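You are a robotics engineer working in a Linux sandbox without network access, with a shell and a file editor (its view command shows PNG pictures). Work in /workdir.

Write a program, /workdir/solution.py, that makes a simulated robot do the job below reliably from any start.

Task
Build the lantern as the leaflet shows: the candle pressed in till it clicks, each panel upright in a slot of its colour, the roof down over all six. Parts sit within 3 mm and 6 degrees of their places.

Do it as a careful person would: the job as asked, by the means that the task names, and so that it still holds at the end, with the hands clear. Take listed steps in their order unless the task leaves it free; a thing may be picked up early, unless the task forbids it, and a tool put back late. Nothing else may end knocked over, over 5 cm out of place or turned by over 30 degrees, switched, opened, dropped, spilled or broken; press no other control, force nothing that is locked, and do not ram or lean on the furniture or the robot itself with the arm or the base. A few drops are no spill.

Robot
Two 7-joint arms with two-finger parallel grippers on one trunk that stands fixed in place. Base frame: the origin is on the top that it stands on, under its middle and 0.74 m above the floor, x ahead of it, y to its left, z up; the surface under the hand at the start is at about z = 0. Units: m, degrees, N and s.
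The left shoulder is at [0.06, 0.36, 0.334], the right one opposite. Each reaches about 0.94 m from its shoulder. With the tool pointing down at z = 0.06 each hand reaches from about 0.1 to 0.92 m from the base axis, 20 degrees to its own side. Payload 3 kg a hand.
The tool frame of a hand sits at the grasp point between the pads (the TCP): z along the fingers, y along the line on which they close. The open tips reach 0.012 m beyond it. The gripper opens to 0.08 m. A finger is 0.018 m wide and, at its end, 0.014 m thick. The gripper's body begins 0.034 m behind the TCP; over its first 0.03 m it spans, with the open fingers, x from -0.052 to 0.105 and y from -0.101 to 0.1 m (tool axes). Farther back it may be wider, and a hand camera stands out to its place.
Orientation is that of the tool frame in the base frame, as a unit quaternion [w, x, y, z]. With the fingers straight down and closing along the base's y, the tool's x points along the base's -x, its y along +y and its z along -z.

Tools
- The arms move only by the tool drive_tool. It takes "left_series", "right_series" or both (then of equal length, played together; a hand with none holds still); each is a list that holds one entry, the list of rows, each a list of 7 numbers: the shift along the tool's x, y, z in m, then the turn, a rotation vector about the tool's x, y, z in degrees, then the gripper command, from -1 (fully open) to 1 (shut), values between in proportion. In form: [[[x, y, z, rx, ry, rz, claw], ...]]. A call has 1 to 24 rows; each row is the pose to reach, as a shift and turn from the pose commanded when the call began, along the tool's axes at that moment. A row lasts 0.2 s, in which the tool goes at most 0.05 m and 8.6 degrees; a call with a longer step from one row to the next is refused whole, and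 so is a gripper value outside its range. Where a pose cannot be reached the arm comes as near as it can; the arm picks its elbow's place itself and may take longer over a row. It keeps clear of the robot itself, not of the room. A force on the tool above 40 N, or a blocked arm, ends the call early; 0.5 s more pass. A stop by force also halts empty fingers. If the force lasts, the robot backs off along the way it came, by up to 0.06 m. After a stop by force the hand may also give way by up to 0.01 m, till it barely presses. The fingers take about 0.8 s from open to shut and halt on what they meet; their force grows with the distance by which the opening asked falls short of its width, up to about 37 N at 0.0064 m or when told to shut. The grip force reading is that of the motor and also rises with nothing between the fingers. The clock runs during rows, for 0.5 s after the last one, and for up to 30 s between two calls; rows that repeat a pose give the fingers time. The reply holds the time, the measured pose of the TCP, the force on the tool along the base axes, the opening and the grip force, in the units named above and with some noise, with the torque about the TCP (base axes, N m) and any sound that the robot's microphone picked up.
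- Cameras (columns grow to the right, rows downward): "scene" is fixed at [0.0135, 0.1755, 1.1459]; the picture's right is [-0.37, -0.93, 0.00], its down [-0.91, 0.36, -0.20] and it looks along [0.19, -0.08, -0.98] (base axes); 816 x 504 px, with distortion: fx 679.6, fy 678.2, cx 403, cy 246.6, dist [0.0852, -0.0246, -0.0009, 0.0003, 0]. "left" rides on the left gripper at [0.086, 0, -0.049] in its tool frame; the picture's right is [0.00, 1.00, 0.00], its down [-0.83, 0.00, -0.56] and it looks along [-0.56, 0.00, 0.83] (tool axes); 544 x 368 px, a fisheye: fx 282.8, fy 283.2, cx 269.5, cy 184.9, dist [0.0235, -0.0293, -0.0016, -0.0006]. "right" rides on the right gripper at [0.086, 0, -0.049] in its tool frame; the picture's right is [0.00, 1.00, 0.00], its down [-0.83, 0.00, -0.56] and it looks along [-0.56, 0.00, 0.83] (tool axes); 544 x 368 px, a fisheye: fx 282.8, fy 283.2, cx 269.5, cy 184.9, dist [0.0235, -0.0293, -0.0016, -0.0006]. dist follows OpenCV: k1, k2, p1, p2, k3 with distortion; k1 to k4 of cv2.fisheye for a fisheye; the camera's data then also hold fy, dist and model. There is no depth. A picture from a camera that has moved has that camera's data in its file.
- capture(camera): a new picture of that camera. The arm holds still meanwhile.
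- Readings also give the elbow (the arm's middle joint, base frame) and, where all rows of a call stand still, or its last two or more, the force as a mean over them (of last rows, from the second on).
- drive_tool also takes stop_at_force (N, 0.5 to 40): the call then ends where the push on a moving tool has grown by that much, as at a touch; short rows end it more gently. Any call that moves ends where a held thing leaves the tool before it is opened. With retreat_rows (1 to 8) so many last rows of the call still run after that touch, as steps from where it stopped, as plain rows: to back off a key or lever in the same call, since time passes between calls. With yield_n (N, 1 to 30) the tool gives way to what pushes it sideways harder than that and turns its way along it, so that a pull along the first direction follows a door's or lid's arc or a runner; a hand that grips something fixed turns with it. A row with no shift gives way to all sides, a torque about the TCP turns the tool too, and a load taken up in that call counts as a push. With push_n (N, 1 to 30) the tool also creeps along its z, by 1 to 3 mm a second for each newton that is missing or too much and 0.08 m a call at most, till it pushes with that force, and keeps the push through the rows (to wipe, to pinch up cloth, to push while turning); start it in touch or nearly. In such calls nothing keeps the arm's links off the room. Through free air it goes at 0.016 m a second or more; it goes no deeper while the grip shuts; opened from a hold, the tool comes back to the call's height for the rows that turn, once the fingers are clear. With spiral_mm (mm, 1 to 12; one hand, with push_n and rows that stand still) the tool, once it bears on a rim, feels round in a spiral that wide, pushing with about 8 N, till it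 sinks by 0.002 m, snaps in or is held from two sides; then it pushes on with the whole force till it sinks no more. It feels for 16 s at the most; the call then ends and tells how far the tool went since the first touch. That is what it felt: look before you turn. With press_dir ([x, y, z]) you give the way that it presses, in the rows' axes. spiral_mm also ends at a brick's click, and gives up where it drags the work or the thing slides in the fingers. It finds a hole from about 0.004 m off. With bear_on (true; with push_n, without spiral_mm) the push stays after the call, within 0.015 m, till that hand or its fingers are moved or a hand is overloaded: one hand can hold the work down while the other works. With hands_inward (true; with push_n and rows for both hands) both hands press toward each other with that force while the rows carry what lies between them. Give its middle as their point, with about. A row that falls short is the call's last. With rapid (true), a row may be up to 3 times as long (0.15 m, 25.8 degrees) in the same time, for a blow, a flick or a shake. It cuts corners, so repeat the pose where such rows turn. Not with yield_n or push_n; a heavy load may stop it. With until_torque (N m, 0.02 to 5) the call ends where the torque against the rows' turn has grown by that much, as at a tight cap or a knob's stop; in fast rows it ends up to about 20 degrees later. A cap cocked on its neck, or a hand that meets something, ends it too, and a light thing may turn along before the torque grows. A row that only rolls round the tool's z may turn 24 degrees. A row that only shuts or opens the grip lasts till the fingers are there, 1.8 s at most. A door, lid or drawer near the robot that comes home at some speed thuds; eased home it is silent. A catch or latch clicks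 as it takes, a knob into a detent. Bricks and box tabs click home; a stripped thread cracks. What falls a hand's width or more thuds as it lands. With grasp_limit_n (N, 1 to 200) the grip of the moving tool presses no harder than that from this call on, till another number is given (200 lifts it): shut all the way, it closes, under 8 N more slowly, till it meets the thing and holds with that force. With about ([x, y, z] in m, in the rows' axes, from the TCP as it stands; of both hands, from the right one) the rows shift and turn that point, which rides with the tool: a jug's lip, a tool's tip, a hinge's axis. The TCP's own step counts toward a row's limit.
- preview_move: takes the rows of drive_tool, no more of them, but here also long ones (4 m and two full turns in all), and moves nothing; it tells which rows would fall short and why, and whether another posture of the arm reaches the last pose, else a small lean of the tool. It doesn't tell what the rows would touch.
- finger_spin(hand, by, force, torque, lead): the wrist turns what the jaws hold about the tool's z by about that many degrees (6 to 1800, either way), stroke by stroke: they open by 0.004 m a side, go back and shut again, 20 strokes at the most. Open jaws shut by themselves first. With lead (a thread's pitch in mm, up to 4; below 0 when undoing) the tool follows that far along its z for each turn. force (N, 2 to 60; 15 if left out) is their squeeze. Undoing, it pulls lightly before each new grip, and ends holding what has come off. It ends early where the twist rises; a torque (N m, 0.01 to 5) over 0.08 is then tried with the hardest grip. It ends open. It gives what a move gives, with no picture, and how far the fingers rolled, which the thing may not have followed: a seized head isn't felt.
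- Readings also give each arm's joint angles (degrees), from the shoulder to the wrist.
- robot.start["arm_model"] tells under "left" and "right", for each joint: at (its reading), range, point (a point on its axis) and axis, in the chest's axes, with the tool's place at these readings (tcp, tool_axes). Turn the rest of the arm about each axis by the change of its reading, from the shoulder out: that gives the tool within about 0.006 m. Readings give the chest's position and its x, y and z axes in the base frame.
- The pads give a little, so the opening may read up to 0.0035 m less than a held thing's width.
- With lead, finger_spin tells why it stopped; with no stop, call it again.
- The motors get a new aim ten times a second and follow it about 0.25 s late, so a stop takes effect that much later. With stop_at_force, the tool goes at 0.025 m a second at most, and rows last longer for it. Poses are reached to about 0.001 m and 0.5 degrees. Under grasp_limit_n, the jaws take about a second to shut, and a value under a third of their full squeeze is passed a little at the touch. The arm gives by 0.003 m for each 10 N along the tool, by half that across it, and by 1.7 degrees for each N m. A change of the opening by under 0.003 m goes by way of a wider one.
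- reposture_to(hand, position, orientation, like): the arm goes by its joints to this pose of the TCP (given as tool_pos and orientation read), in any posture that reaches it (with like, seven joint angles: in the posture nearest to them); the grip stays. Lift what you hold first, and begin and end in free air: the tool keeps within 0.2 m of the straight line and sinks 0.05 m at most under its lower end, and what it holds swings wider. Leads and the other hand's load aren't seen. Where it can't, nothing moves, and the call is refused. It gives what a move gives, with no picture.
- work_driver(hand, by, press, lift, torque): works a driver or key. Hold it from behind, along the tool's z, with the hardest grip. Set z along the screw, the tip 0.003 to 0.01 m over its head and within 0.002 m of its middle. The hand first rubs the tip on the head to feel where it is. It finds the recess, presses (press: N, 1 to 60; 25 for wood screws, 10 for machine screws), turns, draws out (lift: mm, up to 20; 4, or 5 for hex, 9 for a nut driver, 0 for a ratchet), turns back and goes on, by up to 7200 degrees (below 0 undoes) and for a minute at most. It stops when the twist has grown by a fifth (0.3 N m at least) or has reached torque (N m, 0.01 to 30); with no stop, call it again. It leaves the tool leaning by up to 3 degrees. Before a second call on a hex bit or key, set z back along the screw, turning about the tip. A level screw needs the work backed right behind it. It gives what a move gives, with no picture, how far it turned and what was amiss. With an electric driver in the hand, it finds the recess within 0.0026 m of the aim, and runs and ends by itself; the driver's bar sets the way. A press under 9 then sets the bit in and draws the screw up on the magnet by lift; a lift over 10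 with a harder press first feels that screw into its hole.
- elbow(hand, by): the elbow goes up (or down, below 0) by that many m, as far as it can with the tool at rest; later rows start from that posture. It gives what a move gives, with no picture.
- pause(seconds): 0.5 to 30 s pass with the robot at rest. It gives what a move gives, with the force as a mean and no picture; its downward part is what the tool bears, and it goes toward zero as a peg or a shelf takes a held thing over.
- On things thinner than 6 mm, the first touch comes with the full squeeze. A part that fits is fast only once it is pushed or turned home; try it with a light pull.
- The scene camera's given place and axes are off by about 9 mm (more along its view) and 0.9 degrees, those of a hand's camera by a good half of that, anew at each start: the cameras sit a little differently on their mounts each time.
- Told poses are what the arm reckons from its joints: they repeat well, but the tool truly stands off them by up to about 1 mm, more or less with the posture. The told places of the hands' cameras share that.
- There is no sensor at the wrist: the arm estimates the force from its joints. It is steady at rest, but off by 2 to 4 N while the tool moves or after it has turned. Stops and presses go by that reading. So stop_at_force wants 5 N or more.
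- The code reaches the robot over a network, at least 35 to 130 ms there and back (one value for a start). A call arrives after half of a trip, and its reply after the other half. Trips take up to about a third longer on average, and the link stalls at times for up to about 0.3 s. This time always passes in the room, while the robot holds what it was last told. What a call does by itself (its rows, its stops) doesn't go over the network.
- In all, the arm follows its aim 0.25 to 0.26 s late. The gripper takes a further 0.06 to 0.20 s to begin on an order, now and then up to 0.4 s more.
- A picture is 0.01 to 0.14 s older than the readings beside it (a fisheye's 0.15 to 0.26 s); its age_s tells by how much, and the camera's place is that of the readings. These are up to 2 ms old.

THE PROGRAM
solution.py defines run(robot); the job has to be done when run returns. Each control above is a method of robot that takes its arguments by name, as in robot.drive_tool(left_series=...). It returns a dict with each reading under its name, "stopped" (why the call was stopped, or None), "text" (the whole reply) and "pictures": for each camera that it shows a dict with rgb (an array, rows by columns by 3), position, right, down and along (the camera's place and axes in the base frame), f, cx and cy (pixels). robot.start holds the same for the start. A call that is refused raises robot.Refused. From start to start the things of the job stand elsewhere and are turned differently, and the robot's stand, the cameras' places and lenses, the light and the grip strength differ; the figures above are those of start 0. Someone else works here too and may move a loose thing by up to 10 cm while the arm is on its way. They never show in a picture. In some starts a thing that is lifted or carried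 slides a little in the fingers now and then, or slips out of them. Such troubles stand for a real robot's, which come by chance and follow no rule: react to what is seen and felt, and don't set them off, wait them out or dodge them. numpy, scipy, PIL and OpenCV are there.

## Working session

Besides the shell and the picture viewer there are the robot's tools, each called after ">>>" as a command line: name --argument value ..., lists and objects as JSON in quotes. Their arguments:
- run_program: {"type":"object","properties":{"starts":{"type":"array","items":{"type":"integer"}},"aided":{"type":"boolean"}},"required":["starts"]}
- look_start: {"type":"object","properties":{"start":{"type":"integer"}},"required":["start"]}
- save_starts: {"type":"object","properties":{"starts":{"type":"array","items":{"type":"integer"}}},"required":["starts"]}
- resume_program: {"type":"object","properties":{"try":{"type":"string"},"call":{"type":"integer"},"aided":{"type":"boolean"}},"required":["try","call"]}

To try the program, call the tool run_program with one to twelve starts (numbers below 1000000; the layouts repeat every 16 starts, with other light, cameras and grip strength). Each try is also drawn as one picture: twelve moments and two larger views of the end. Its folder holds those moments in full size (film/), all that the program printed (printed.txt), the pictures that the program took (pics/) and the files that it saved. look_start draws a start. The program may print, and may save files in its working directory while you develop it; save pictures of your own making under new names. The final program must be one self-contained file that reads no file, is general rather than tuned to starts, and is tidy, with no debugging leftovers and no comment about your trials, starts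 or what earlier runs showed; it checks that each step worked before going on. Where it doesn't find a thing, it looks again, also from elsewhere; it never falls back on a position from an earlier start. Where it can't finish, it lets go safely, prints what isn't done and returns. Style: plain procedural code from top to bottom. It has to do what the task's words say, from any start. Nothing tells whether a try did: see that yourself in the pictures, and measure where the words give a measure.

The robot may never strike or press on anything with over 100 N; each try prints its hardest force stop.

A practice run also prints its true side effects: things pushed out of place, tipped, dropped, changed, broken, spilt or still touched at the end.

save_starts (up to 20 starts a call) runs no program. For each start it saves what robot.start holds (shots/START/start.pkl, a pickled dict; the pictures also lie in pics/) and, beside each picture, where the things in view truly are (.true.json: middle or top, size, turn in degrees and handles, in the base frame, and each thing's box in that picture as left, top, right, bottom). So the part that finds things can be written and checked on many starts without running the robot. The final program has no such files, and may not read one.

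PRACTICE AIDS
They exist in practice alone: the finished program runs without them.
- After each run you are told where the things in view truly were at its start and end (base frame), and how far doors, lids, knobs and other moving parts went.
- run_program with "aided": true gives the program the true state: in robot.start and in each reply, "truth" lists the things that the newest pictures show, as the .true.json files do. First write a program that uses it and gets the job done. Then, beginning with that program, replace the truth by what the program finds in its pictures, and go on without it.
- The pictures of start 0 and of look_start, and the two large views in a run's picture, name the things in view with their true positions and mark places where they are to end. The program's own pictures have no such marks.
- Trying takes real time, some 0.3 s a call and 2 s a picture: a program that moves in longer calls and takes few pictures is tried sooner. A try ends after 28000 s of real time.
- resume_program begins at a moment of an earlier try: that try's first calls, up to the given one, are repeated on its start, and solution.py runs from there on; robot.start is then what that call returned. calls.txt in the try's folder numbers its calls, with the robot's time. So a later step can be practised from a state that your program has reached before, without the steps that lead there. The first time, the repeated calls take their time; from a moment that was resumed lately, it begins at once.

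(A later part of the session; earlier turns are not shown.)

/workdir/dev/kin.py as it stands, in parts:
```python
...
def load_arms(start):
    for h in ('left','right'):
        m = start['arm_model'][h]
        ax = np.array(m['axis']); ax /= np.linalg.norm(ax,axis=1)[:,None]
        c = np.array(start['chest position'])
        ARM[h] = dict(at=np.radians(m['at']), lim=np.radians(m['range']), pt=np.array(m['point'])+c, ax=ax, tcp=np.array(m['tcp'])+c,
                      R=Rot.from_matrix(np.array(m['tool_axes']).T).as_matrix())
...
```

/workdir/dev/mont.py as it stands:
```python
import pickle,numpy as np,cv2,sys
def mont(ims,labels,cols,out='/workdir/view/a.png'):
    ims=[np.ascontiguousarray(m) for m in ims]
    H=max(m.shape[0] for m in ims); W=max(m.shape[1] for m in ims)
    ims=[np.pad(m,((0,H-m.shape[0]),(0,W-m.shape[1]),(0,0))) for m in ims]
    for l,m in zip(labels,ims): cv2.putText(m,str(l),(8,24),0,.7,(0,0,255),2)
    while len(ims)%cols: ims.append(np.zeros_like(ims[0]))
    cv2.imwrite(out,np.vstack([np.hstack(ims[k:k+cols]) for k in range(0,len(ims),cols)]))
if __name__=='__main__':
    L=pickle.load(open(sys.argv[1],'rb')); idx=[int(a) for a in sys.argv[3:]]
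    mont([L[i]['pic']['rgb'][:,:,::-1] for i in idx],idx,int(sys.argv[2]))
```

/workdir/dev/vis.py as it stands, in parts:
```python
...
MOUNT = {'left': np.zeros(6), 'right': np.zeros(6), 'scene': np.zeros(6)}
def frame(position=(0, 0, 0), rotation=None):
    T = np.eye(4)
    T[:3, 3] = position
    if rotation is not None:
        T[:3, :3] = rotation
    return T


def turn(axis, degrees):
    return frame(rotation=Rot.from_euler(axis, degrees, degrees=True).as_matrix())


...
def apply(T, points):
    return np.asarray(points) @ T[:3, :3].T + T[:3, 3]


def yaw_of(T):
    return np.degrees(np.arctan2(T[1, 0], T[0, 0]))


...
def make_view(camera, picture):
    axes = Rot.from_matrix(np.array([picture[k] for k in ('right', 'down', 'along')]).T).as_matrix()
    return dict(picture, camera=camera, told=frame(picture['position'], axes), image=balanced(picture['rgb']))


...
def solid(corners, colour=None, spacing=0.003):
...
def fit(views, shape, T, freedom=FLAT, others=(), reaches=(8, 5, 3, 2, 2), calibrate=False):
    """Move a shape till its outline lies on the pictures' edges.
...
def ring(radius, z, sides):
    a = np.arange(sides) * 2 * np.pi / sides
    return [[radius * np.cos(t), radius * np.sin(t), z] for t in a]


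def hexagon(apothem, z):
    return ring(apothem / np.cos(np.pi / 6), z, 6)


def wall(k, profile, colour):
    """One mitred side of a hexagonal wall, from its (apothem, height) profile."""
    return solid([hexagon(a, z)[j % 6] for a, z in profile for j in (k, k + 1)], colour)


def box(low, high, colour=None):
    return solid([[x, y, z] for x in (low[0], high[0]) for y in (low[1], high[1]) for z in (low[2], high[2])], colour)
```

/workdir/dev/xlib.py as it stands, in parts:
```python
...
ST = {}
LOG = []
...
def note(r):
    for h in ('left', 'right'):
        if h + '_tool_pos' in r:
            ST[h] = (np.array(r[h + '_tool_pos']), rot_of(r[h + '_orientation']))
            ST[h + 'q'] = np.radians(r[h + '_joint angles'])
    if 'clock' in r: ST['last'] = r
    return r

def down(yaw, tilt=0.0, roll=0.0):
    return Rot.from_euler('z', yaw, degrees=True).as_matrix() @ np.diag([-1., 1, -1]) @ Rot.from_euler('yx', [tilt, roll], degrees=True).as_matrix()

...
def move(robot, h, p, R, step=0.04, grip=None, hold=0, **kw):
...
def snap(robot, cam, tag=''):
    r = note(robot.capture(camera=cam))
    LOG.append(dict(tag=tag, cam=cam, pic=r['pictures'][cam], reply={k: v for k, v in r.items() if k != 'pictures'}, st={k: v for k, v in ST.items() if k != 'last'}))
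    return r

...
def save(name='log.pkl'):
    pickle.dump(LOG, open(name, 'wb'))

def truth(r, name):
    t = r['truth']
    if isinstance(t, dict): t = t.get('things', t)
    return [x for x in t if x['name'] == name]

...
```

View /workdir/view/a.png

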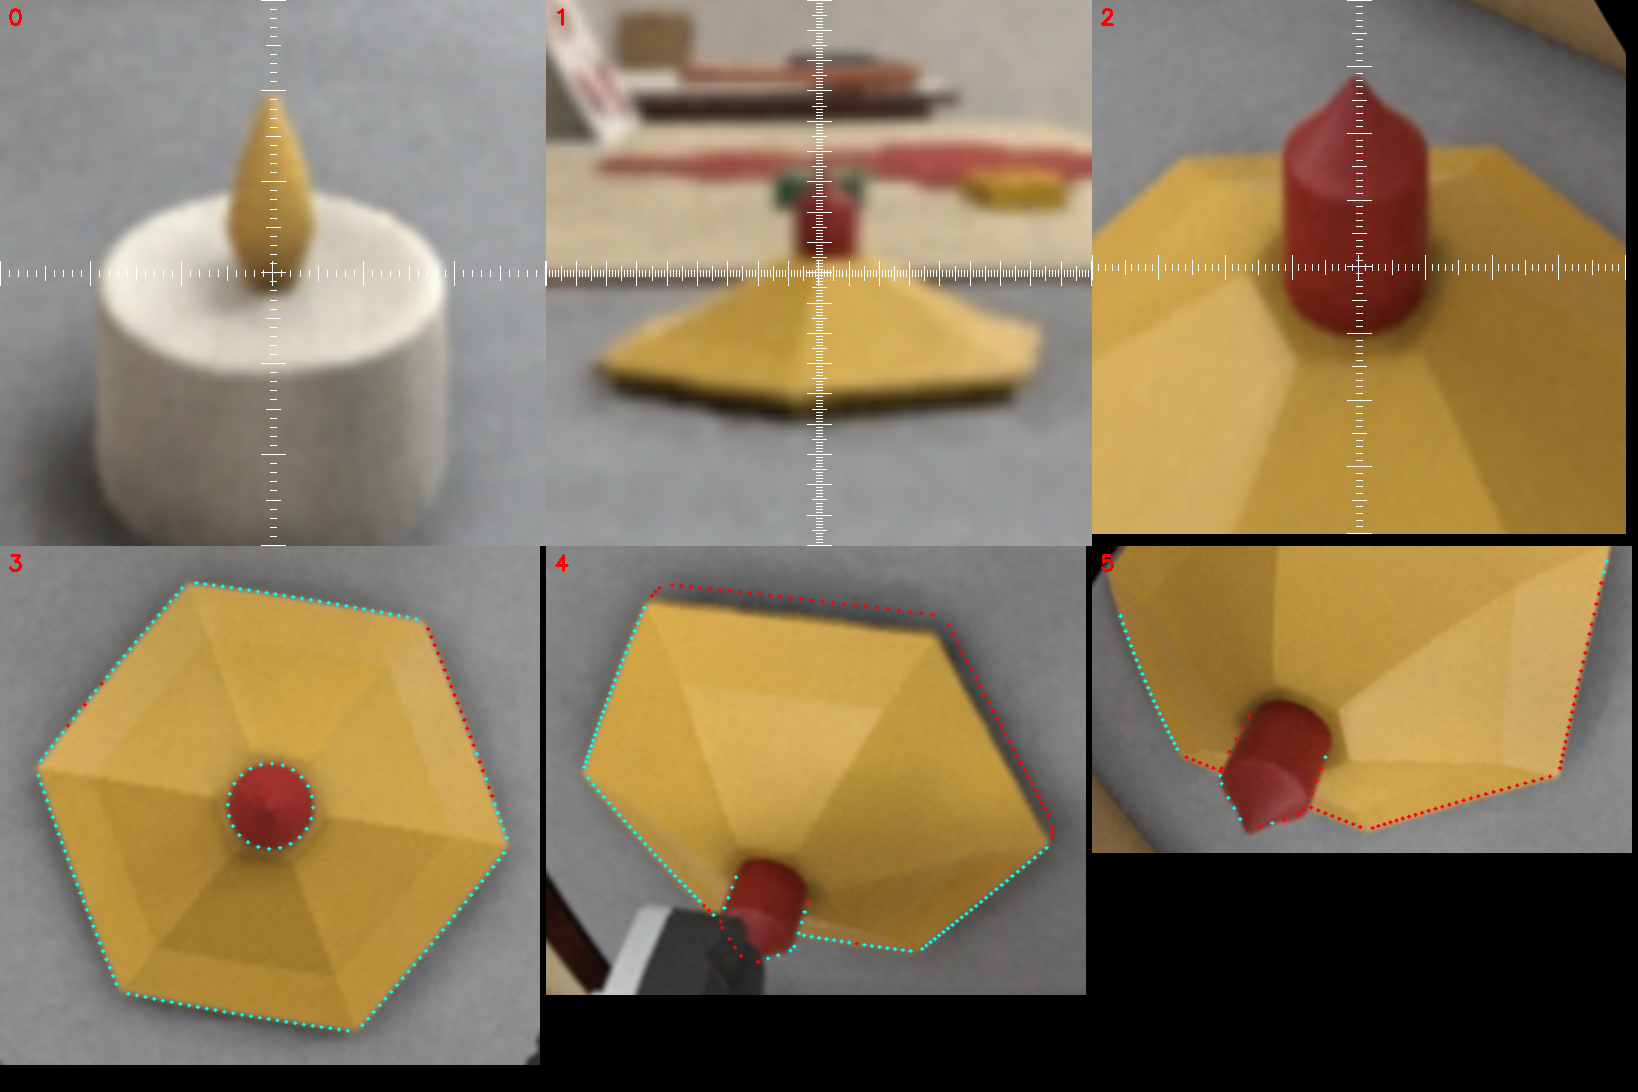

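```bash
cd /workdir/dev; cat > e4.py <<'E'
MOUNT['left'] = np.array([0.00155899, 0.00485552, 0.00032423, -0.00188475, -0.00573286, -0.00296243])
MOUNT['right'] = np.array([2.22186606e-03, 8.50310642e-04, 8.77022624e-03, -3.92736321e-03, 6.96085189e-05, 5.25188923e-03])
BASE = [wall(k, [(.0658, .006), (.0658, .023), (.0558, .023), (.0542, .02), (.0542, .006)], ('green', 'pink', 'orange')[k % 3]) for k in range(6)] + [solid(hexagon(0.0502, 0.006) + hexagon(0.0502, 0.02) + hexagon(0.0486, .023))]
CANDLE = [solid(ring(.019, 0, 32) + ring(.019, .019, 32), 'white', 0.005), solid(ring(0.002, .019, 12) + ring(.005, .025, 12) + [[0, 0, 0.039]])]
ROOF = [solid(hexagon(.069, .0105) + hexagon(.012, .039), 'yellow'), solid(ring(.011, .036, 24) + ring(.011, .058, 24) + [[0, 0, 0.068]], 'red', 0.004)]
PANEL = {c: [box([-.027, -.0018, 0], [.027, .0018, .115], c)] for c in ('green', 'pink', 'orange')}
def see(robot, h, tag):
    return make_view(h, snap(robot, h, tag)['pictures'][h])
def tpose(r, name, near=None):
    t = truth(r, name)
    t = min(t, key=lambda x: np.linalg.norm(np.array(x['centre'][:2]) - near[:2])) if near is not None else t[0]
    return frame([*t['centre'][:2], t['foot_top_z'][0]]) @ turn('z', t['yaw'])
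def show(name, res):
    print(name, (res[0][:3, 3] * 1e3).round(1), round(yaw_of(res[0]), 2), round(res[1], 2), (res[2] * 1e3).round(2)); return res[0]
def tr(r, name):
    print('  truth', [(t['centre'], t['yaw'], t['tilt']) for t in truth(r, name)])
def wrapto(a, ref, per): return (a - ref + per / 2) % per - per / 2 + ref

def run(robot):
    s = note(robot.start); load_arms(s)
    B = tpose(s, 'lantern base'); C = tpose(s, 'battery candle')
    move(robot, 'right', ST['right'][0] + [-0.03, 0, 0.12], down(0))
    move(robot, 'right', [0.42, -0.3, 0.36], down(0, 0))
    move(robot, 'left', [0.35, 0.1, 0.3], down(-90, 0))
    h = 'left'
    move(robot, h, [*C[:2, 3], 0.09], down(-90), hold=2)
    C = show('candle', fit([see(robot, h, 'candle')], CANDLE, C))
    move(robot, h, [*C[:2, 3], 0.05], down(-90), hold=2, grip=-0.4)
    C = show('candle', fit([see(robot, h, 'candle')], CANDLE, C))
    move(robot, h, [*C[:2, 3], 0.02], down(-90), step=0.01)
    move(robot, h, [*C[:2, 3], 0.02], down(-90)); see(robot, h, 'pregrip')
    move(robot, h, [*C[:2, 3], 0.02], down(-90), grip=1, hold=3); see(robot, h, 'grip')
    move(robot, h, [*C[:2, 3], 0.1], down(-90), hold=2); see(robot, h, 'held')
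    move(robot, h, [*B[:2, 3], 0.1], down(-90), hold=2)
    B = show('base', fit([see(robot, h, 'base')], BASE, B))
    move(robot, h, [*B[:2, 3], 0.045], down(-90), hold=2)
    B = show('base', fit([see(robot, h, 'base')], BASE, B))
    for z in (0.036, 0.034, 0.032, 0.03, 0.028, 0.026, 0.024, 0.022, 0.020):
        r = move(robot, h, [*B[:2, 3], z], down(-90), step=0.002, hold=2, stop_at_force=30)
        if r['stopped'] or -r[h + '_ft_force'][2] > 25 or r[h + '_ft_force'][2] > 25: break
    print(r['text']); tr(snap(robot, h, 'pressed'), 'battery candle')
    move(robot, h, ST[h][0], down(-90), grip=-0.25, hold=3)
    move(robot, h, [*B[:2, 3], 0.1], down(-90), hold=2); r = snap(robot, h, 'done'); tr(r, 'battery candle'); tr(r, 'lantern base')
    jobs = [('left', 'green', [0.374, 0.426], 0), ('left', 'pink', [0.376, 0.34], 1), ('left', 'orange', [0.378, 0.254], 2),
            ('right', 'pink', [0.252, 0.201], 4), ('right', 'green', [0.25, 0.287], 3), ('right', 'orange', [0.247, 0.373], 5)]
    for n, (h, col, xy, k) in enumerate(jobs):
        if n == 3:
            move(robot, 'left', [0.45, 0.5, 0.35], down(0, 0))
        P = tpose(s, col + ' panel', np.array(xy))
        y0 = wrapto(yaw_of(P), -90 if h == 'left' else 90, 180)
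        move(robot, h, [*ST[h][0][:2], max(ST[h][0][2], 0.2)], ST[h][1])
        if h == 'left' and n == 0:
            move(robot, h, [0.42, 0.42, 0.2], down(y0))
        move(robot, h, [*P[:2, 3], 0.16], down(y0), hold=2, grip=0.25)
        P = show('panel', fit([see(robot, h, 'panel')], PANEL[col], P, freedom=np.array([.003, .003, 1e-4, .02, 1e-4, .03])))
        y0 = wrapto(yaw_of(P), y0, 180); g = apply(P, [0, 0, 0.107])
        move(robot, h, g, down(y0), step=0.02, hold=1); see(robot, h, 'pregrip')
        move(robot, h, g, down(y0), grip=1, hold=3); see(robot, h, 'grip')
        move(robot, h, g + [0, 0, 0.008], down(y0), step=0.004, hold=2)
        move(robot, h, g + [0, 0, 0.14], down(y0), hold=2); r = snap(robot, h, 'held'); tr(r, col + ' panel')
        def slot(B):
            S = B @ turn('z', 30 + 60 * k) @ frame([0.0522, 0, 0.006]) @ turn('z', 90)
            return S[:3, 3], wrapto(yaw_of(S), -60 if h == 'left' else 60, 180)
        p, y1 = slot(B)
        move(robot, h, p + [0, 0, 0.107 + 0.14], down(y1))
        move(robot, h, p + [0, 0, 0.107 + 0.03], down(y1), hold=2)
        B = show('base', fit([see(robot, h, 'hover')], BASE, B)); p, y1 = slot(B)
        move(robot, h, p + [0, 0, 0.107 + 0.02], down(y1), hold=2); see(robot, h, 'hover2')
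        for dz in (0.012, 0.004, -0.003):
            r = move(robot, h, p + [0, 0, 0.107 + dz], down(y1), step=0.004, hold=2, stop_at_force=8)
            if r['stopped']: break
        tr(snap(robot, h, 'in'), col + ' panel')
        move(robot, h, ST[h][0], down(y1), grip=0.6, hold=3)
        move(robot, h, ST[h][0] + [0, 0, 0.06], down(y1), hold=2); r = snap(robot, h, 'out'); tr(r, col + ' panel'); tr(r, 'lantern base')
    h = 'right'
    move(robot, h, [*ST[h][0][:2], 0.25], down(60), grip=-1)
    move(robot, h, [0.41, -0.39, 0.2], down(0), hold=2)
    move(robot, h, [0.40, -0.39, 0.11], down(0), hold=2); r = snap(robot, h, 'roof'); F = tpose(r, 'lantern roof')
    move(robot, h, [*F[:2, 3], 0.11], down(0), hold=2); v = see(robot, h, 'roof'); F = tpose(LOG[-1]['reply'], 'lantern roof')
    F = show('roof', fit([v], ROOF, F))
    move(robot, h, [*F[:2, 3], 0.053], down(0), step=0.02, hold=1, grip=-0.2); see(robot, h, 'pregrip')
    move(robot, h, [*F[:2, 3], 0.053], down(0), grip=1, hold=3); see(robot, h, 'grip')
    move(robot, h, [*F[:2, 3], 0.25], down(0), hold=2); see(robot, h, 'held')
    y1 = wrapto(yaw_of(B) - yaw_of(F), 50, 60)
    move(robot, h, [0.36, -0.05, 0.33], down(y1, -50))
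    move(robot, 'left', [0.4, 0.25, 0.3], down(-100, -50), hold=2); see(robot, 'left', 'under')
    move(robot, h, [0.36, 0.02, 0.3], down(90, -65), hold=2); see(robot, 'left', 'under')
    move(robot, h, [0.36, 0.02, 0.3], down(90, -30), hold=2); see(robot, 'left', 'under')
    move(robot, 'left', [0.4, 0.3, 0.2], down(-100, -50), hold=2)
    move(robot, h, [*B[:2, 3], 0.25], down(y1), hold=2); see(robot, h, 'hover'); see(robot, 'left', 'side')
    move(robot, h, [*B[:2, 3], 0.18], down(y1), hold=2); see(robot, h, 'hover'); see(robot, 'left', 'side')
    for z in (0.172, 0.168, 0.164, 0.16, 0.156, 0.15):
        r = move(robot, h, [*B[:2, 3], z], down(y1), step=0.002, hold=2, stop_at_force=8)
        if r['stopped']: break
    move(robot, h, ST[h][0], down(y1), grip=-0.2, hold=3)
    move(robot, h, ST[h][0] + [0, 0, 0.08], down(y1), hold=2); r = snap(robot, h, 'out'); see(robot, 'left', 'side'); tr(r, 'lantern roof')
    save()
E
cat xlib.py kin.py vis.py e4.py > ../solution.py
```

```text
(no output)
```

>>> run_program --starts '[0]' --aided true

```text
start 0: the program did not end by itself; ended at 34915 s after 33565 calls; force stops 1, the hardest at 42 N; side effects: none; picture: runs/006_start0/film.png
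truly, at the start (base frame, m): lantern base middle [0.354, 0.045, 0.012], turned -178.0 degrees; pink panel middle [0.252, 0.201, 0.064], turned -88.0 degrees; orange panel middle [0.247, 0.373, 0.064], turned -88.0 degrees; green panel middle [0.374, 0.426, 0.064], turned -89.0 degrees; pink panel middle [0.376, 0.34, 0.064], turned -89.0 degrees; orange panel middle [0.378, 0.254, 0.064], turned -89.0 degrees; green panel middle [0.25, 0.287, 0.064], turned -88.0 degrees; lantern roof middle [0.337, -0.39, 0.034], turned 140.0 degrees; battery candle middle [0.157, -0.108, 0.02], turned -159.0 degrees; leaflet middle [0.603, 0.053, 0.133], turned -87.0 degrees; candle carton middle [0.64, 0.485, 0.035], turned -84.0 degrees; panel holder middle [0.376, 0.34, 0.012], turned -89.0 degrees; panel holder middle [0.25, 0.287, 0.012], turned -88.0 degrees
truly, at the end (base frame, m): lantern base middle [0.354, 0.046, 0.012], turned -178.0 degrees; pink panel middle [0.352, 0.098, 0.064], turned -178.0 degrees; orange panel middle [0.243, 0.373, 0.064], turned -87.0 degrees; green panel middle [0.309, 0.018, 0.064], turned -58.0 degrees; pink panel middle [0.355, -0.007, 0.064], turned 2.0 degrees; orange panel middle [0.467, 0.066, 0.002], turned -13.0 degrees; green panel middle [0.398, 0.074, 0.064], turned -58.0 degrees; lantern roof middle [0.337, -0.39, 0.034], turned 140.0 degrees; battery candle middle [0.354, 0.046, 0.026], turned -159.0 degrees; panel holder middle [0.375, 0.34, 0.012], turned -89.0 degrees; panel holder middle [0.248, 0.287, 0.012], turned -87.0 degrees; lantern kit carton middle [0.63, -0.445, 0.075], turned -94.0 degrees; leaflet middle [0.603, 0.053, 0.133], turned -87.0 degrees; candle carton middle [0.64, 0.485, 0.035], turned -84.0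 degrees
rees)", 'stops so far: 1, the hardest at 42 N']
move right [ 0.3388 -0.3891  0.0829] err 30.0mm F [-1.3, -1.7, -0.6] T [0.24, -0.03, -0.27] open 0.0 26.0 None t 198.5 ["right hand out of reach, approached as far as the arm can: row 1 (row 1: the arm would meet the robot's body; short by 0.03 m and 0.0 degrees)", 'stops so far: 1, the hardest at 42 N']
move right [ 0.3386 -0.3898  0.1009] err 149.1mm F [1.5, -2.3, -1.9] T [0.38, 0.38, -0.18] open 0.0 26.1 None t 199.5 ["right hand out of reach, approached as far as the arm can: row 1 (row 1: the arm would meet the robot's body; short by 0.015 m and 0.0 degrees)", 'stops so far: 1, the hardest at 42 N']
move right [ 0.3391 -0.3894  0.1009] err 410.0mm F [0.6, -2.4, -1.9] T [0.38, 0.25, -0.14] open 0.0 25.1 None t 200.4 ["right hand out of reach, approached as far as the arm can: row 1 (row 1: the arm would meet the robot's body; short by 0.037 m and 6.0 degrees)", 'stops so far: 1, the hardest at 42 N']
move left [0.4001 0.2501 0.3002] err 0.2mm F [2.0, -0.6, 0.6] T [0.05, 0.1, -0.19] open 0.0156 0.0 None t 204.3 ['stops so far: 1, the hardest at 42 N']
move right [ 0.3391 -0.3895  0.1009] err 455.8mm F [-0.1, -0.4, -0.8] T [0.22, 0.24, -0.19] open 0.0 25.6 None t 205.3 ["right hand out of reach, approached as far as the arm can: row 1 (row 1: the arm would meet the robot's body; short by 0.033 m and 8.0 degrees)", 'stops so far: 1, the hardest at 42 N']
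move right [ 0.339  -0.3895  0.1009] err 455.8mm F [0.0, -0.9, -1.0] T [0.25, 0.26, -0.22] open 0.0 25.8 None t 206.3 ["right hand out of reach, approached as far as the arm can: row 1 (row 1: the arm would meet the robot's body; short by 0.038 m and 8.0 degrees)", 'stops so far: 1, the hardest at 42 N']
move left [0.3997 0.3003 0.1996] err 0.6mm F [1.3, -0.6, 1.2] T [-0.03, 0.1, -0.06] open 0.0156 0.1 None t 208.1 ['stops so far: 1, the hardest at 42 N']
move right [ 0.3391 -0.3894  0.1009] err 461.0mm F [-0.5, -1.7, -1.3] T [0.35, 0.16, -0.23] open 0.0 25.7 None t 208.9 ["right hand out of reach, approached as far as the arm can: row 1 (row 1: the arm would meet the robot's body; short by 0.038 m and 4.0 degrees)", 'stops so far: 1, the hardest at 42 N']
move right [ 0.3391 -0.3894  0.1009] err 443.4mm F [-0.6, -1.8, -1.3] T [0.39, 0.15, -0.23] open 0.0 25.8 None t 210.1 ["right hand out of reach, approached as far as the arm can: row 1 (row 1: the arm would meet the robot's body; short by 0.037 m and 4.0 degrees)", 'stops so far: 1, the hardest at 42 N']
```

```bash
cd /workdir/runs/006_start0; ls; du -sh .; sed -e 's/T \[[^]]*\] //' -e 's/move //' -e "s/'stops so far[^']*'//" printed.txt | head -118 | cut -c1-170 | grep -v -E "^(right_|chest|left_(or|el|jo))"
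```

```text
calls.txt
film
film.png
pics
printed.txt
solution.py
27M	.
right [0.4906 0.0382 0.3644] err 1.1mm F [2.4, 0.3, -0.6] open 0.08 0.1 None t 1.4 []
right [ 0.4208 -0.2992  0.3597] err 1.2mm F [1.5, 0.4, 0.4] open 0.08 0.0 None t 4.6 []
left [0.3497 0.0994 0.2995] err 0.8mm F [-0.4, -0.2, -3.3] open 0.08 0.1 None t 7.8 []
left [ 0.157  -0.1082  0.0912] err 1.2mm F [-0.3, -0.2, -3.6] open 0.08 0.1 None t 10.6 []
candle [ 155.6 -108.1    0. ] -152.77 1.0 [1.6000e-01 1.7000e-01 1.0000e-02 1.0000e-02 1.0000e-02 2.4958e+02]
left [ 0.1561 -0.1081  0.0499] err 0.5mm F [-0.3, -0.1, -3.9] open 0.056 0.1 None t 12.2 []
candle [ 155.9 -108.4    0. ] -155.85 0.92 [1.6000e-01 1.7000e-01 1.0000e-02 1.0000e-02 1.0000e-02 1.7476e+02]
left [ 0.1555 -0.1081  0.0205] err 0.7mm F [0.0, -0.3, -3.1] open 0.056 0.1 None t 13.6 []
left [ 0.1552 -0.1089  0.02  ] err 0.9mm F [-0.7, -0.9, -3.5] open 0.056 0.0 None t 14.4 []
left [ 0.1571 -0.108   0.02  ] err 1.2mm F [-0.6, -0.7, -2.6] open 0.0365 36.8 None t 16.5 []
left [ 0.1551 -0.1088  0.0999] err 0.9mm F [-0.9, -0.7, -4.3] open 0.0365 36.8 None t 18.3 []
left [0.3552 0.0444 0.1002] err 1.4mm F [-0.2, -0.7, -3.8] open 0.0365 37.1 None t 20.9 []
base [352.9  44.4  -0. ] -177.94 0.65 [0.09 0.08 0.01 0.01 0.01 2.03]
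left [0.3526 0.0444 0.0444] err 0.7mm F [0.7, -1.5, -3.3] open 0.0365 37.0 None t 22.5 []
base [352.7  44.3  -0. ] -178.06 0.56 [0.07 0.05 0.01 0.01 0.01 1.89]
left [0.3527 0.0443 0.0366] err 0.6mm F [-0.1, 0.4, -0.2] open 0.0365 37.1 None t 24.7 []
left [0.3528 0.0445 0.0342] err 0.3mm F [-0.3, 0.3, -1.6] open 0.0365 37.1 None t 26.2 []
left [0.3529 0.0444 0.0318] err 0.3mm F [-0.2, -1.0, 1.8] open 0.0365 36.5 None t 27.6 []
left [0.353  0.0443 0.0301] err 0.3mm F [0.4, 1.6, 0.4] open 0.0365 37.0 None t 28.8 []
left [0.3521 0.0447 0.0277] err 0.8mm F [-0.3, -0.7, -0.3] open 0.0365 37.3 None t 30.3 []
left [0.3527 0.0445 0.0263] err 0.3mm F [1.1, -0.1, 0.2] open 0.0365 36.7 None t 31.5 ['heard: snap']
left [0.3527 0.0444 0.0263] err 2.3mm F [-0.5, 0.4, 6.2] open 0.0365 36.4 None t 33.0 []
left [0.3529 0.0444 0.0262] err 4.2mm F [-5.7, 4.6, 21.2] open 0.0365 37.1 None t 34.6 []
left [0.3532 0.0445 0.0262] err 6.2mm F [1.0, 0.6, -1.4] open 0.0365 36.8 stopped in row 6 (left hand): the force on the tool passed its limit at 42 N (the readings are f
clock: 36.3
left_tool_pos: [0.3532, 0.0445, 0.0262]
left_ft_force: [1.0, 0.6, -1.4]
left_mean force: [-8.6, 9.37, 39.43]
left_torque: [-0.11, 0.15, -0.23]
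left_opening: 0.0365
left_gripper_force: 36.8
left joints allow a turn about the tool's z of: [210.0, -210.0]
stops so far: 1, the hardest at 42 N
stopped in row 6 (left hand): the force on the tool passed its limit at 42 N (the readings are from after the stop); the commanded pose is now the measured one
  truth [([0.354, 0.045, 0.026], -159.0, 0)]
left [0.3531 0.0445 0.0262] err 0.1mm F [0.4, 0.8, -1.8] open 0.0505 0.2 None t 37.9 []
left [0.3526 0.0434 0.1002] err 1.0mm F [0.6, 1.4, 0.2] open 0.0505 0.1 None t 39.3 []
  truth [([0.354, 0.045, 0.026], -159.0, 0)]
  truth [([0.354, 0.045, 0.012], -178.0, 0)]
left [0.3519 0.0434 0.1997] err 0.8mm F [0.0, 1.2, 0.0] open 0.0505 0.1 None t 40.9 []
left [0.4182 0.4211 0.2005] err 2.2mm F [1.1, 0.3, -0.8] open 0.0505 0.0 None t 43.5 []
left [0.3749 0.4252 0.1596] err 1.3mm F [-0.5, 1.0, 0.6] open 0.0295 0.0 None t 44.9 []
panel [372.3 425.7   6. ] -88.59 0.91 [0.73 0.16 0.1  1.81 0.1  3.01]
left [0.3717 0.4259 0.1129] err 0.9mm F [-0.8, 0.6, -0.6] open 0.0295 0.0 None t 46.5 []
left [0.3725 0.4253 0.1128] err 0.5mm F [0.0, 1.5, -0.1] open 0.0034 37.0 None t 48.1 []
left [0.3729 0.4261 0.1213] err 0.6mm F [0.2, 1.6, -1.0] open 0.0034 36.8 None t 49.9 []
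left [0.3725 0.4261 0.253 ] err 0.4mm F [1.2, 0.2, -0.1] open 0.0034 37.0 None t 51.8 []
  truth [([0.373, 0.426, 0.204], -89.0, 0), ([0.25, 0.287, 0.064], -88.0, 0)]
left [0.3102 0.0161 0.2521] err 2.1mm F [0.2, 0.3, 0.6] open 0.0034 37.2 None t 54.7 []
left [0.3092 0.0165 0.1432] err 0.8mm F [0.5, 0.6, 0.8] open 0.0034 37.3 None t 56.4 []
base [352.3  44.9  -0. ] -177.86 0.7 [0.12 0.1  0.01 0.01 0.01 2.79]
left [0.3084 0.0179 0.1329] err 0.9mm F [0.1, 2.0, 1.0] open 0.0034 37.0 None t 57.8 []
left [0.3081 0.0169 0.1241] err 0.9mm F [-0.3, -2.0, 0.1] open 0.0034 37.4 None t 59.4 []
left [0.3081 0.0169 0.1179] err 0.9mm F [1.2, 0.7, -1.2] open 0.0034 37.1 None t 60.8 []
left [0.3086 0.0168 0.1132] err 3.3mm F [-0.3, 1.0, 4.2] open 0.0034 37.1 stopped in row 3 (left hand): the force on the tool changed by as much as was asked; the command
  truth [([0.309, 0.017, 0.064], -58.0, 0), ([0.25, 0.287, 0.064], -88.0, 0)]
left [0.3085 0.0169 0.1132] err 0.1mm F [-0.6, -0.8, 1.0] open 0.0156 0.0 None t 63.6 []
left [0.3084 0.0174 0.1728] err 0.6mm F [-1.0, -0.4, 1.6] open 0.0156 0.0 None t 65.2 []
  truth [([0.309, 0.018, 0.064], -58.0, 0), ([0.25, 0.287, 0.064], -88.0, 0)]
  truth [([0.354, 0.045, 0.012], -178.0, 0)]
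left [0.3081 0.0165 0.2001] err 1.0mm F [-0.8, -0.3, 1.3] open 0.0156 0.0 None t 66.2 []
left [0.3778 0.3404 0.1616] err 2.4mm F [0.5, -1.0, -0.4] open 0.0295 0.0 None t 69.0 []
panel [372.4 340.2   6. ] -89.53 0.78 [0.74 0.19 0.1  2.47 0.1  4.06]
left [0.3739 0.3399 0.1133] err 0.5mm F [-0.5, -0.9, 0.9] open 0.0295 0.1 None t 70.6 []
left [0.3739 0.34   0.1133] err 0.4mm F [-0.6, -0.5, -0.2] open 0.0034 36.9 None t 72.2 []
left [0.3744 0.3407 0.1202] err 1.0mm F [0.2, -0.7, 0.5] open 0.0034 36.7 None t 73.8 []
left [0.3738 0.34   0.2533] err 0.4mm F [0.3, -0.2, 0.0] open 0.0034 37.2 None t 75.6 []
  truth [([0.252, 0.201, 0.064], -88.0, 0), ([0.374, 0.34, 0.204], -90.0, 0)]
left [ 0.3549 -0.0072  0.2529] err 0.7mm F [0.3, -0.5, 3.0] open 0.0034 37.2 None t 78.8 []
left [ 0.3544 -0.0073  0.1424] err 0.6mm F [-1.6, -0.9, 3.4] open 0.0034 36.9 None t 80.4 []
base [352.4  45.   -0. ] -177.93 0.73 [0.09 0.11 0.01 0.01 0.01 2.34]
left [ 0.3546 -0.0074  0.1331] err 0.4mm F [-0.8, -0.1, 3.5] open 0.0034 37.1 None t 81.8 []
left [ 0.3541 -0.0072  0.1251] err 0.2mm F [0.2, 0.1, -0.4] open 0.0034 36.8 None t 83.6 []
left [ 0.3546 -0.0067  0.1165] err 0.7mm F [-0.9, -1.3, -0.6] open 0.0034 36.6 None t 85.3 []
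left [ 0.3548 -0.0075  0.1135] err 3.6mm F [1.5, 0.3, 0.5] open 0.0034 37.0 stopped in row 3 (left hand): the force on the tool changed by as much as was asked; the comma
  truth [([0.252, 0.201, 0.064], -88.0, 0), ([0.355, -0.007, 0.064], 2.0, 0)]
left [ 0.3548 -0.0074  0.1135] err 0.1mm F [0.5, 0.4, -0.2] open 0.0156 0.1 None t 88.1 []
left [ 0.3539 -0.0067  0.1736] err 1.1mm F [0.3, 0.4, 0.9] open 0.0156 0.0 None t 89.5 []
  truth [([0.252, 0.201, 0.064], -88.0, 0), ([0.355, -0.007, 0.064], 2.0, 0)]
  truth [([0.353, 0.045, 0.012], -178.0, 0)]
left [ 0.3543 -0.0066  0.1993] err 0.8mm F [0.9, 0.0, -0.1] open 0.0156 0.0 None t 90.5 []
left [0.3774 0.2535 0.1606] err 1.0mm F [1.3, -0.5, -2.7] open 0.0295 0.0 None t 93.9 []
panel [374.9 256.7   6. ] -89.49 0.89 [1.85 0.3  0.1  2.67 0.1  5.43]
left [0.376  0.2566 0.1133] err 0.3mm F [1.3, -0.3, -2.6] open 0.0295 0.1 None t 95.5 []
left [0.376  0.2571 0.1132] err 0.4mm F [1.6, -0.1, -2.9] open 0.0034 37.2 None t 97.1 []
left [0.3759 0.2569 0.1209] err 0.2mm F [1.0, -0.5, -3.4] open 0.0034 37.2 None t 98.7 []
left [0.3766 0.2563 0.2533] err 0.9mm F [1.5, -1.1, -3.4] open 0.0034 37.5 None t 100.5 []
  truth [([0.247, 0.373, 0.064], -88.0, 0), ([0.377, 0.253, 0.204], -89.0, 0)]
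left [0.3989 0.0206 0.2525] err 0.6mm F [1.4, -1.1, -4.0] open 0.0034 37.1 None t 102.7 []
left [0.3981 0.0213 0.143 ] err 0.8mm F [1.2, -0.6, -3.6] open 0.0034 37.0 None t 104.3 []
base [351.9  45.2  -0. ] -177.99 0.52 [0.13 0.13 0.01 0.01 0.01 2.88]
left [0.3979 0.0203 0.1333] err 0.5mm F [0.3, -0.2, -3.3] open 0.0034 36.8 None t 105.7 []
left [0.3985 0.0202 0.1299] err 5.0mm F [1.3, -1.2, 0.9] open 0.0034 36.7 stopped in row 3 (left hand): the force on the tool changed by as much as was asked; the command
  truth [([0.247, 0.373, 0.064], -88.0, 0), ([0.398, 0.017, 0.08], -118.0, 0)]
left [0.3984 0.0202 0.1299] err 0.1mm F [1.5, -0.4, 0.3] open 0.0156 0.1 None t 108.7 []
left [0.3985 0.0204 0.1896] err 0.4mm F [0.2, -1.3, -0.9] open 0.0156 0.1 None t 110.1 []
  truth [([0.247, 0.373, 0.064], -88.0, 0), ([0.467, 0.066, 0.002], -13.0, 90)]
  truth [([0.353, 0.045, 0.012], -178.0, 0)]
left [0.4492 0.5005 0.3486] err 1.7mm F [1.3, 0.0, 4.1] open 0.0156 0.1 None t 114.2 []
right [ 0.4207 -0.2994  0.3598] err 0.1mm F [1.4, 0.5, 0.1] open 0.08 0.1 None t 115.0 []
right [0.2517 0.201  0.1596] err 0.5mm F [0.5, 1.8, 2.1] open 0.0302 0.0 None t 119.1 []
panel [251.9 201.6   6. ] -87.61 0.82 [0.77 0.17 0.1  1.98 0.1  2.84]
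right [0.2522 0.2014 0.1132] err 0.3mm F [0.0, 2.2, 2.4] open 0.0302 0.0 None t 120.7 []
right [0.2513 0.2016 0.1133] err 0.8mm F [1.4, 2.5, 2.7] open 0.0034 37.3 None t 123.0 []
```

```bash
cd /workdir/runs/006_start0; sed -e 's/T \[[^]]*\] //' -e 's/move //' -e "s/'stops so far[^']*'//" printed.txt | sed -n '119,200p' | cut -c1-150 | grep -E "truth|panel|base|roof|stopped|heard|reach" | head -32; ls pics | grep png | tr '\n' ' '; ls -l --time-style=full-iso ../005_start0 ../006_start0/pics/000_left.png | cut -c24-; cat > /workdir/dev/pics.py <<'E'
import json,cv2,glob,os,numpy as np
def load(run):
    out={}
    for f in sorted(glob.glob(f'/workdir/runs/{run}*/pics/*.png')):
        n,c=os.path.basename(f)[:-4].split('_')
        p=json.load(open(f[:-4]+'.json')); p['rgb']=cv2.imread(f)[:,:,::-1].copy(); p['mtime']=os.path.getmtime(f)
        out[(int(n),c)]=p
    return out
E
cd /workdir/dev; python3 -c "
from pics import *
for r in ('005','006'):
    P=load(r); t=sorted(p['mtime'] for p in P.values()); print(r,len(t),t[-1]-t[0], np.diff(t).round(1)[:30])"
```

```text
  truth [([0.251, 0.201, 0.203], -88.0, 0), ([0.355, -0.007, 0.064], 2.0, 0)]
base [353.7  45.6  -0. ] -177.75 0.49 [0.13 0.13 0.01 0.01 0.01 3.  ]
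right [0.3518 0.0983 0.1133] err 3.3mm F [-0.9, -2.2, 0.2] open 0.0034 37.1 stopped in row 3 (right hand): the force on the tool changed by as much as
  truth [([0.351, 0.098, 0.064], -177.0, 0), ([0.355, -0.006, 0.064], 2.0, 0)]
  truth [([0.351, 0.098, 0.064], -178.0, 0), ([0.355, -0.006, 0.064], 2.0, 0)]
  truth [([0.353, 0.046, 0.012], -178.0, 0)]
panel [247.3 287.5   6. ] -86.86 0.82 [0.93 0.18 0.1  2.06 0.1  3.58]
right [0.2484 0.2878 0.1708] err 82.2mm F [-3.6, 0.5, 0.5] open 0.0034 37.0 None t 151.7 ['right hand out of reach, approached as far as the arm can: 
  truth [([0.309, 0.018, 0.064], -58.0, 0), ([0.248, 0.287, 0.122], -87.0, 0)]
base [353.6  46.4  -0. ] -177.94 0.34 [0.14 0.12 0.01 0.01 0.01 3.26]
right [0.3978 0.0746 0.1129] err 3.0mm F [-0.7, 0.9, 1.0] open 0.0034 36.8 stopped in row 3 (right hand): the force on the tool changed by as much as 
  truth [([0.309, 0.018, 0.064], -58.0, 0), ([0.398, 0.074, 0.064], -58.0, 0)]
  truth [([0.309, 0.018, 0.064], -58.0, 0), ([0.398, 0.074, 0.064], -58.0, 0)]
  truth [([0.354, 0.046, 0.012], -178.0, 0)]
right [0.2698 0.3286 0.1664] err 50.3mm F [0.1, -0.9, -0.2] open 0.0306 0.0 None t 168.9 ['right hand out of reach, approached as far as the arm can: 
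panel [244.3 374.    6. ] -87.05 0.44 [1.07 0.47 0.1  3.88 0.1  6.53]
right [0.27   0.3285 0.1667] err 75.1mm F [0.5, -1.5, -0.2] open 0.0306 0.0 None t 169.9 ['right hand out of reach, approached as far as the arm can: 
right [0.27   0.3285 0.1667] err 75.1mm F [0.3, -1.7, -0.2] open 0.0 25.3 None t 171.4 ['right hand out of reach, approached as far as the arm can: ro
right [0.27   0.3285 0.1667] err 69.6mm F [0.4, -1.7, -0.2] open 0.0 25.0 None t 172.4 ['right hand out of reach, approached as far as the arm can: ro
right [0.27   0.3285 0.1667] err 101.0mm F [0.3, -2.0, -0.4] open 0.0 25.8 None t 173.2 ['right hand out of reach, approached as far as the arm can: r
  truth [([0.243, 0.373, 0.064], -87.0, 0), ([0.467, 0.066, 0.002], -13.0, 90)]
base [353.9  46.6  -0. ] -177.92 0.58 [0.1  0.12 0.01 0.01 0.01 2.79]
  truth [([0.243, 0.373, 0.064], -87.0, 0), ([0.467, 0.066, 0.002], -13.0, 90)]
  truth [([0.243, 0.373, 0.064], -87.0, 0), ([0.467, 0.066, 0.002], -13.0, 90)]
  truth [([0.354, 0.046, 0.012], -178.0, 0)]
right [ 0.3411 -0.3914  0.1096] err 4.4mm F [0.5, -0.9, -2.2] open 0.0794 0.0 None t 195.8 ["right hand out of reach, approached as far as the arm can
roof [ 336.1 -388.6    0. ] 139.89 0.87 [0.12 0.12 0.01 0.01 0.01 4.32]
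right [ 0.3389 -0.3888  0.0829] err 30.0mm F [0.1, -2.5, -1.5] open 0.0475 0.0 None t 197.0 ["right hand out of reach, approached as far as the arm ca
right [ 0.3388 -0.3891  0.0829] err 30.0mm F [-1.3, -1.7, -0.6] open 0.0 26.0 None t 198.5 ["right hand out of reach, approached as far as the arm can
right [ 0.3386 -0.3898  0.1009] err 149.1mm F [1.5, -2.3, -1.9] open 0.0 26.1 None t 199.5 ["right hand out of reach, approached as far as the arm can
right [ 0.3391 -0.3894  0.1009] err 410.0mm F [0.6, -2.4, -1.9] open 0.0 25.1 None t 200.4 ["right hand out of reach, approached as far as the arm can
right [ 0.3391 -0.3895  0.1009] err 455.8mm F [-0.1, -0.4, -0.8] open 0.0 25.6 None t 205.3 ["right hand out of reach, approached as far as the arm ca
000_left.png 000_right.png 000_scene.png 006_left.png 008_left.png 012_left.png 014_left.png 016_left.png 019_left.png 021_left.png 033_left.png 037_left.png 042_left.png 044_left.png 046_left.png 050_left.png 054_left.png 056_left.png 061_left.png 064_left.png 068_left.png 070_left.png 072_left.png 076_left.png 079_left.png 082_left.png 086_left.png 090_left.png 094_left.png 096_left.png 098_left.png 102_left.png 105_left.png 107_left.png 110_left.png 113_left.png 118_right.png 121_right.png 123_right.png 126_right.png 130_right.png 132_right.png 137_right.png 140_right.png 144_right.png 146_right.png 148_right.png 151_right.png 155_right.png 157_right.png 161_right.png 165_right.png 168_right.png 170_right.png 172_right.png 176_right.png 179_right.png 181_right.png 186_right.png 189_right.png 194_right.png 196_right.png 198_right.png 200_right.png 202_right.png 206_left.png 208_left.png 210_left.png 213_right.png 214_left.png 216_right.png 217_left.png t 320793 1970-01-01 00:00:00.000000000 +0000 ../006_start0/pics/000_left.png



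t     2122 1970-01-01 00:00:00.000000000 +0000 calls.txt
t     4096 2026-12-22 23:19:03.465008716 +0000 film
t  1711261 1970-01-01 00:00:00.000000000 +0000 film.png
t 28963844 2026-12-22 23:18:55.081008410 +0000 log.pkl
t     4096 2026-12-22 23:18:55.057774202 +0000 pics
t     7155 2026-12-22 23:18:53.725917722 +0000 printed.txt
t     8378 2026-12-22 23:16:48.600688800 +0000 solution.py
005 51 0.0 [0. 0. 0. 0. 0. 0. 0. 0. 0. 0. 0. 0. 0. 0. 0. 0. 0. 0. 0. 0. 0. 0. 0. 0.
 0. 0. 0. 0. 0. 0.]
006 72 0.0 [0. 0. 0. 0. 0. 0. 0. 0. 0. 0. 0. 0. 0. 0. 0. 0. 0. 0. 0. 0. 0. 0. 0. 0.
 0. 0. 0. 0. 0. 0.]
```

```bash
cd /workdir/dev; python3 -c "
from pics import *
from mont import mont
P=load('006')
k=[(8,'left'),(16,'left'),(21,'left'),(37,'left'),(42,'left'),(46,'left'),(50,'left'),(56,'left'),(107,'left'),(113,'left'),(157,'right'),(200,'right')]
mont([P[i]['rgb'][:,:,::-1] for i in k],[a for a,b in k],3)"
```

```text
(no output)
```

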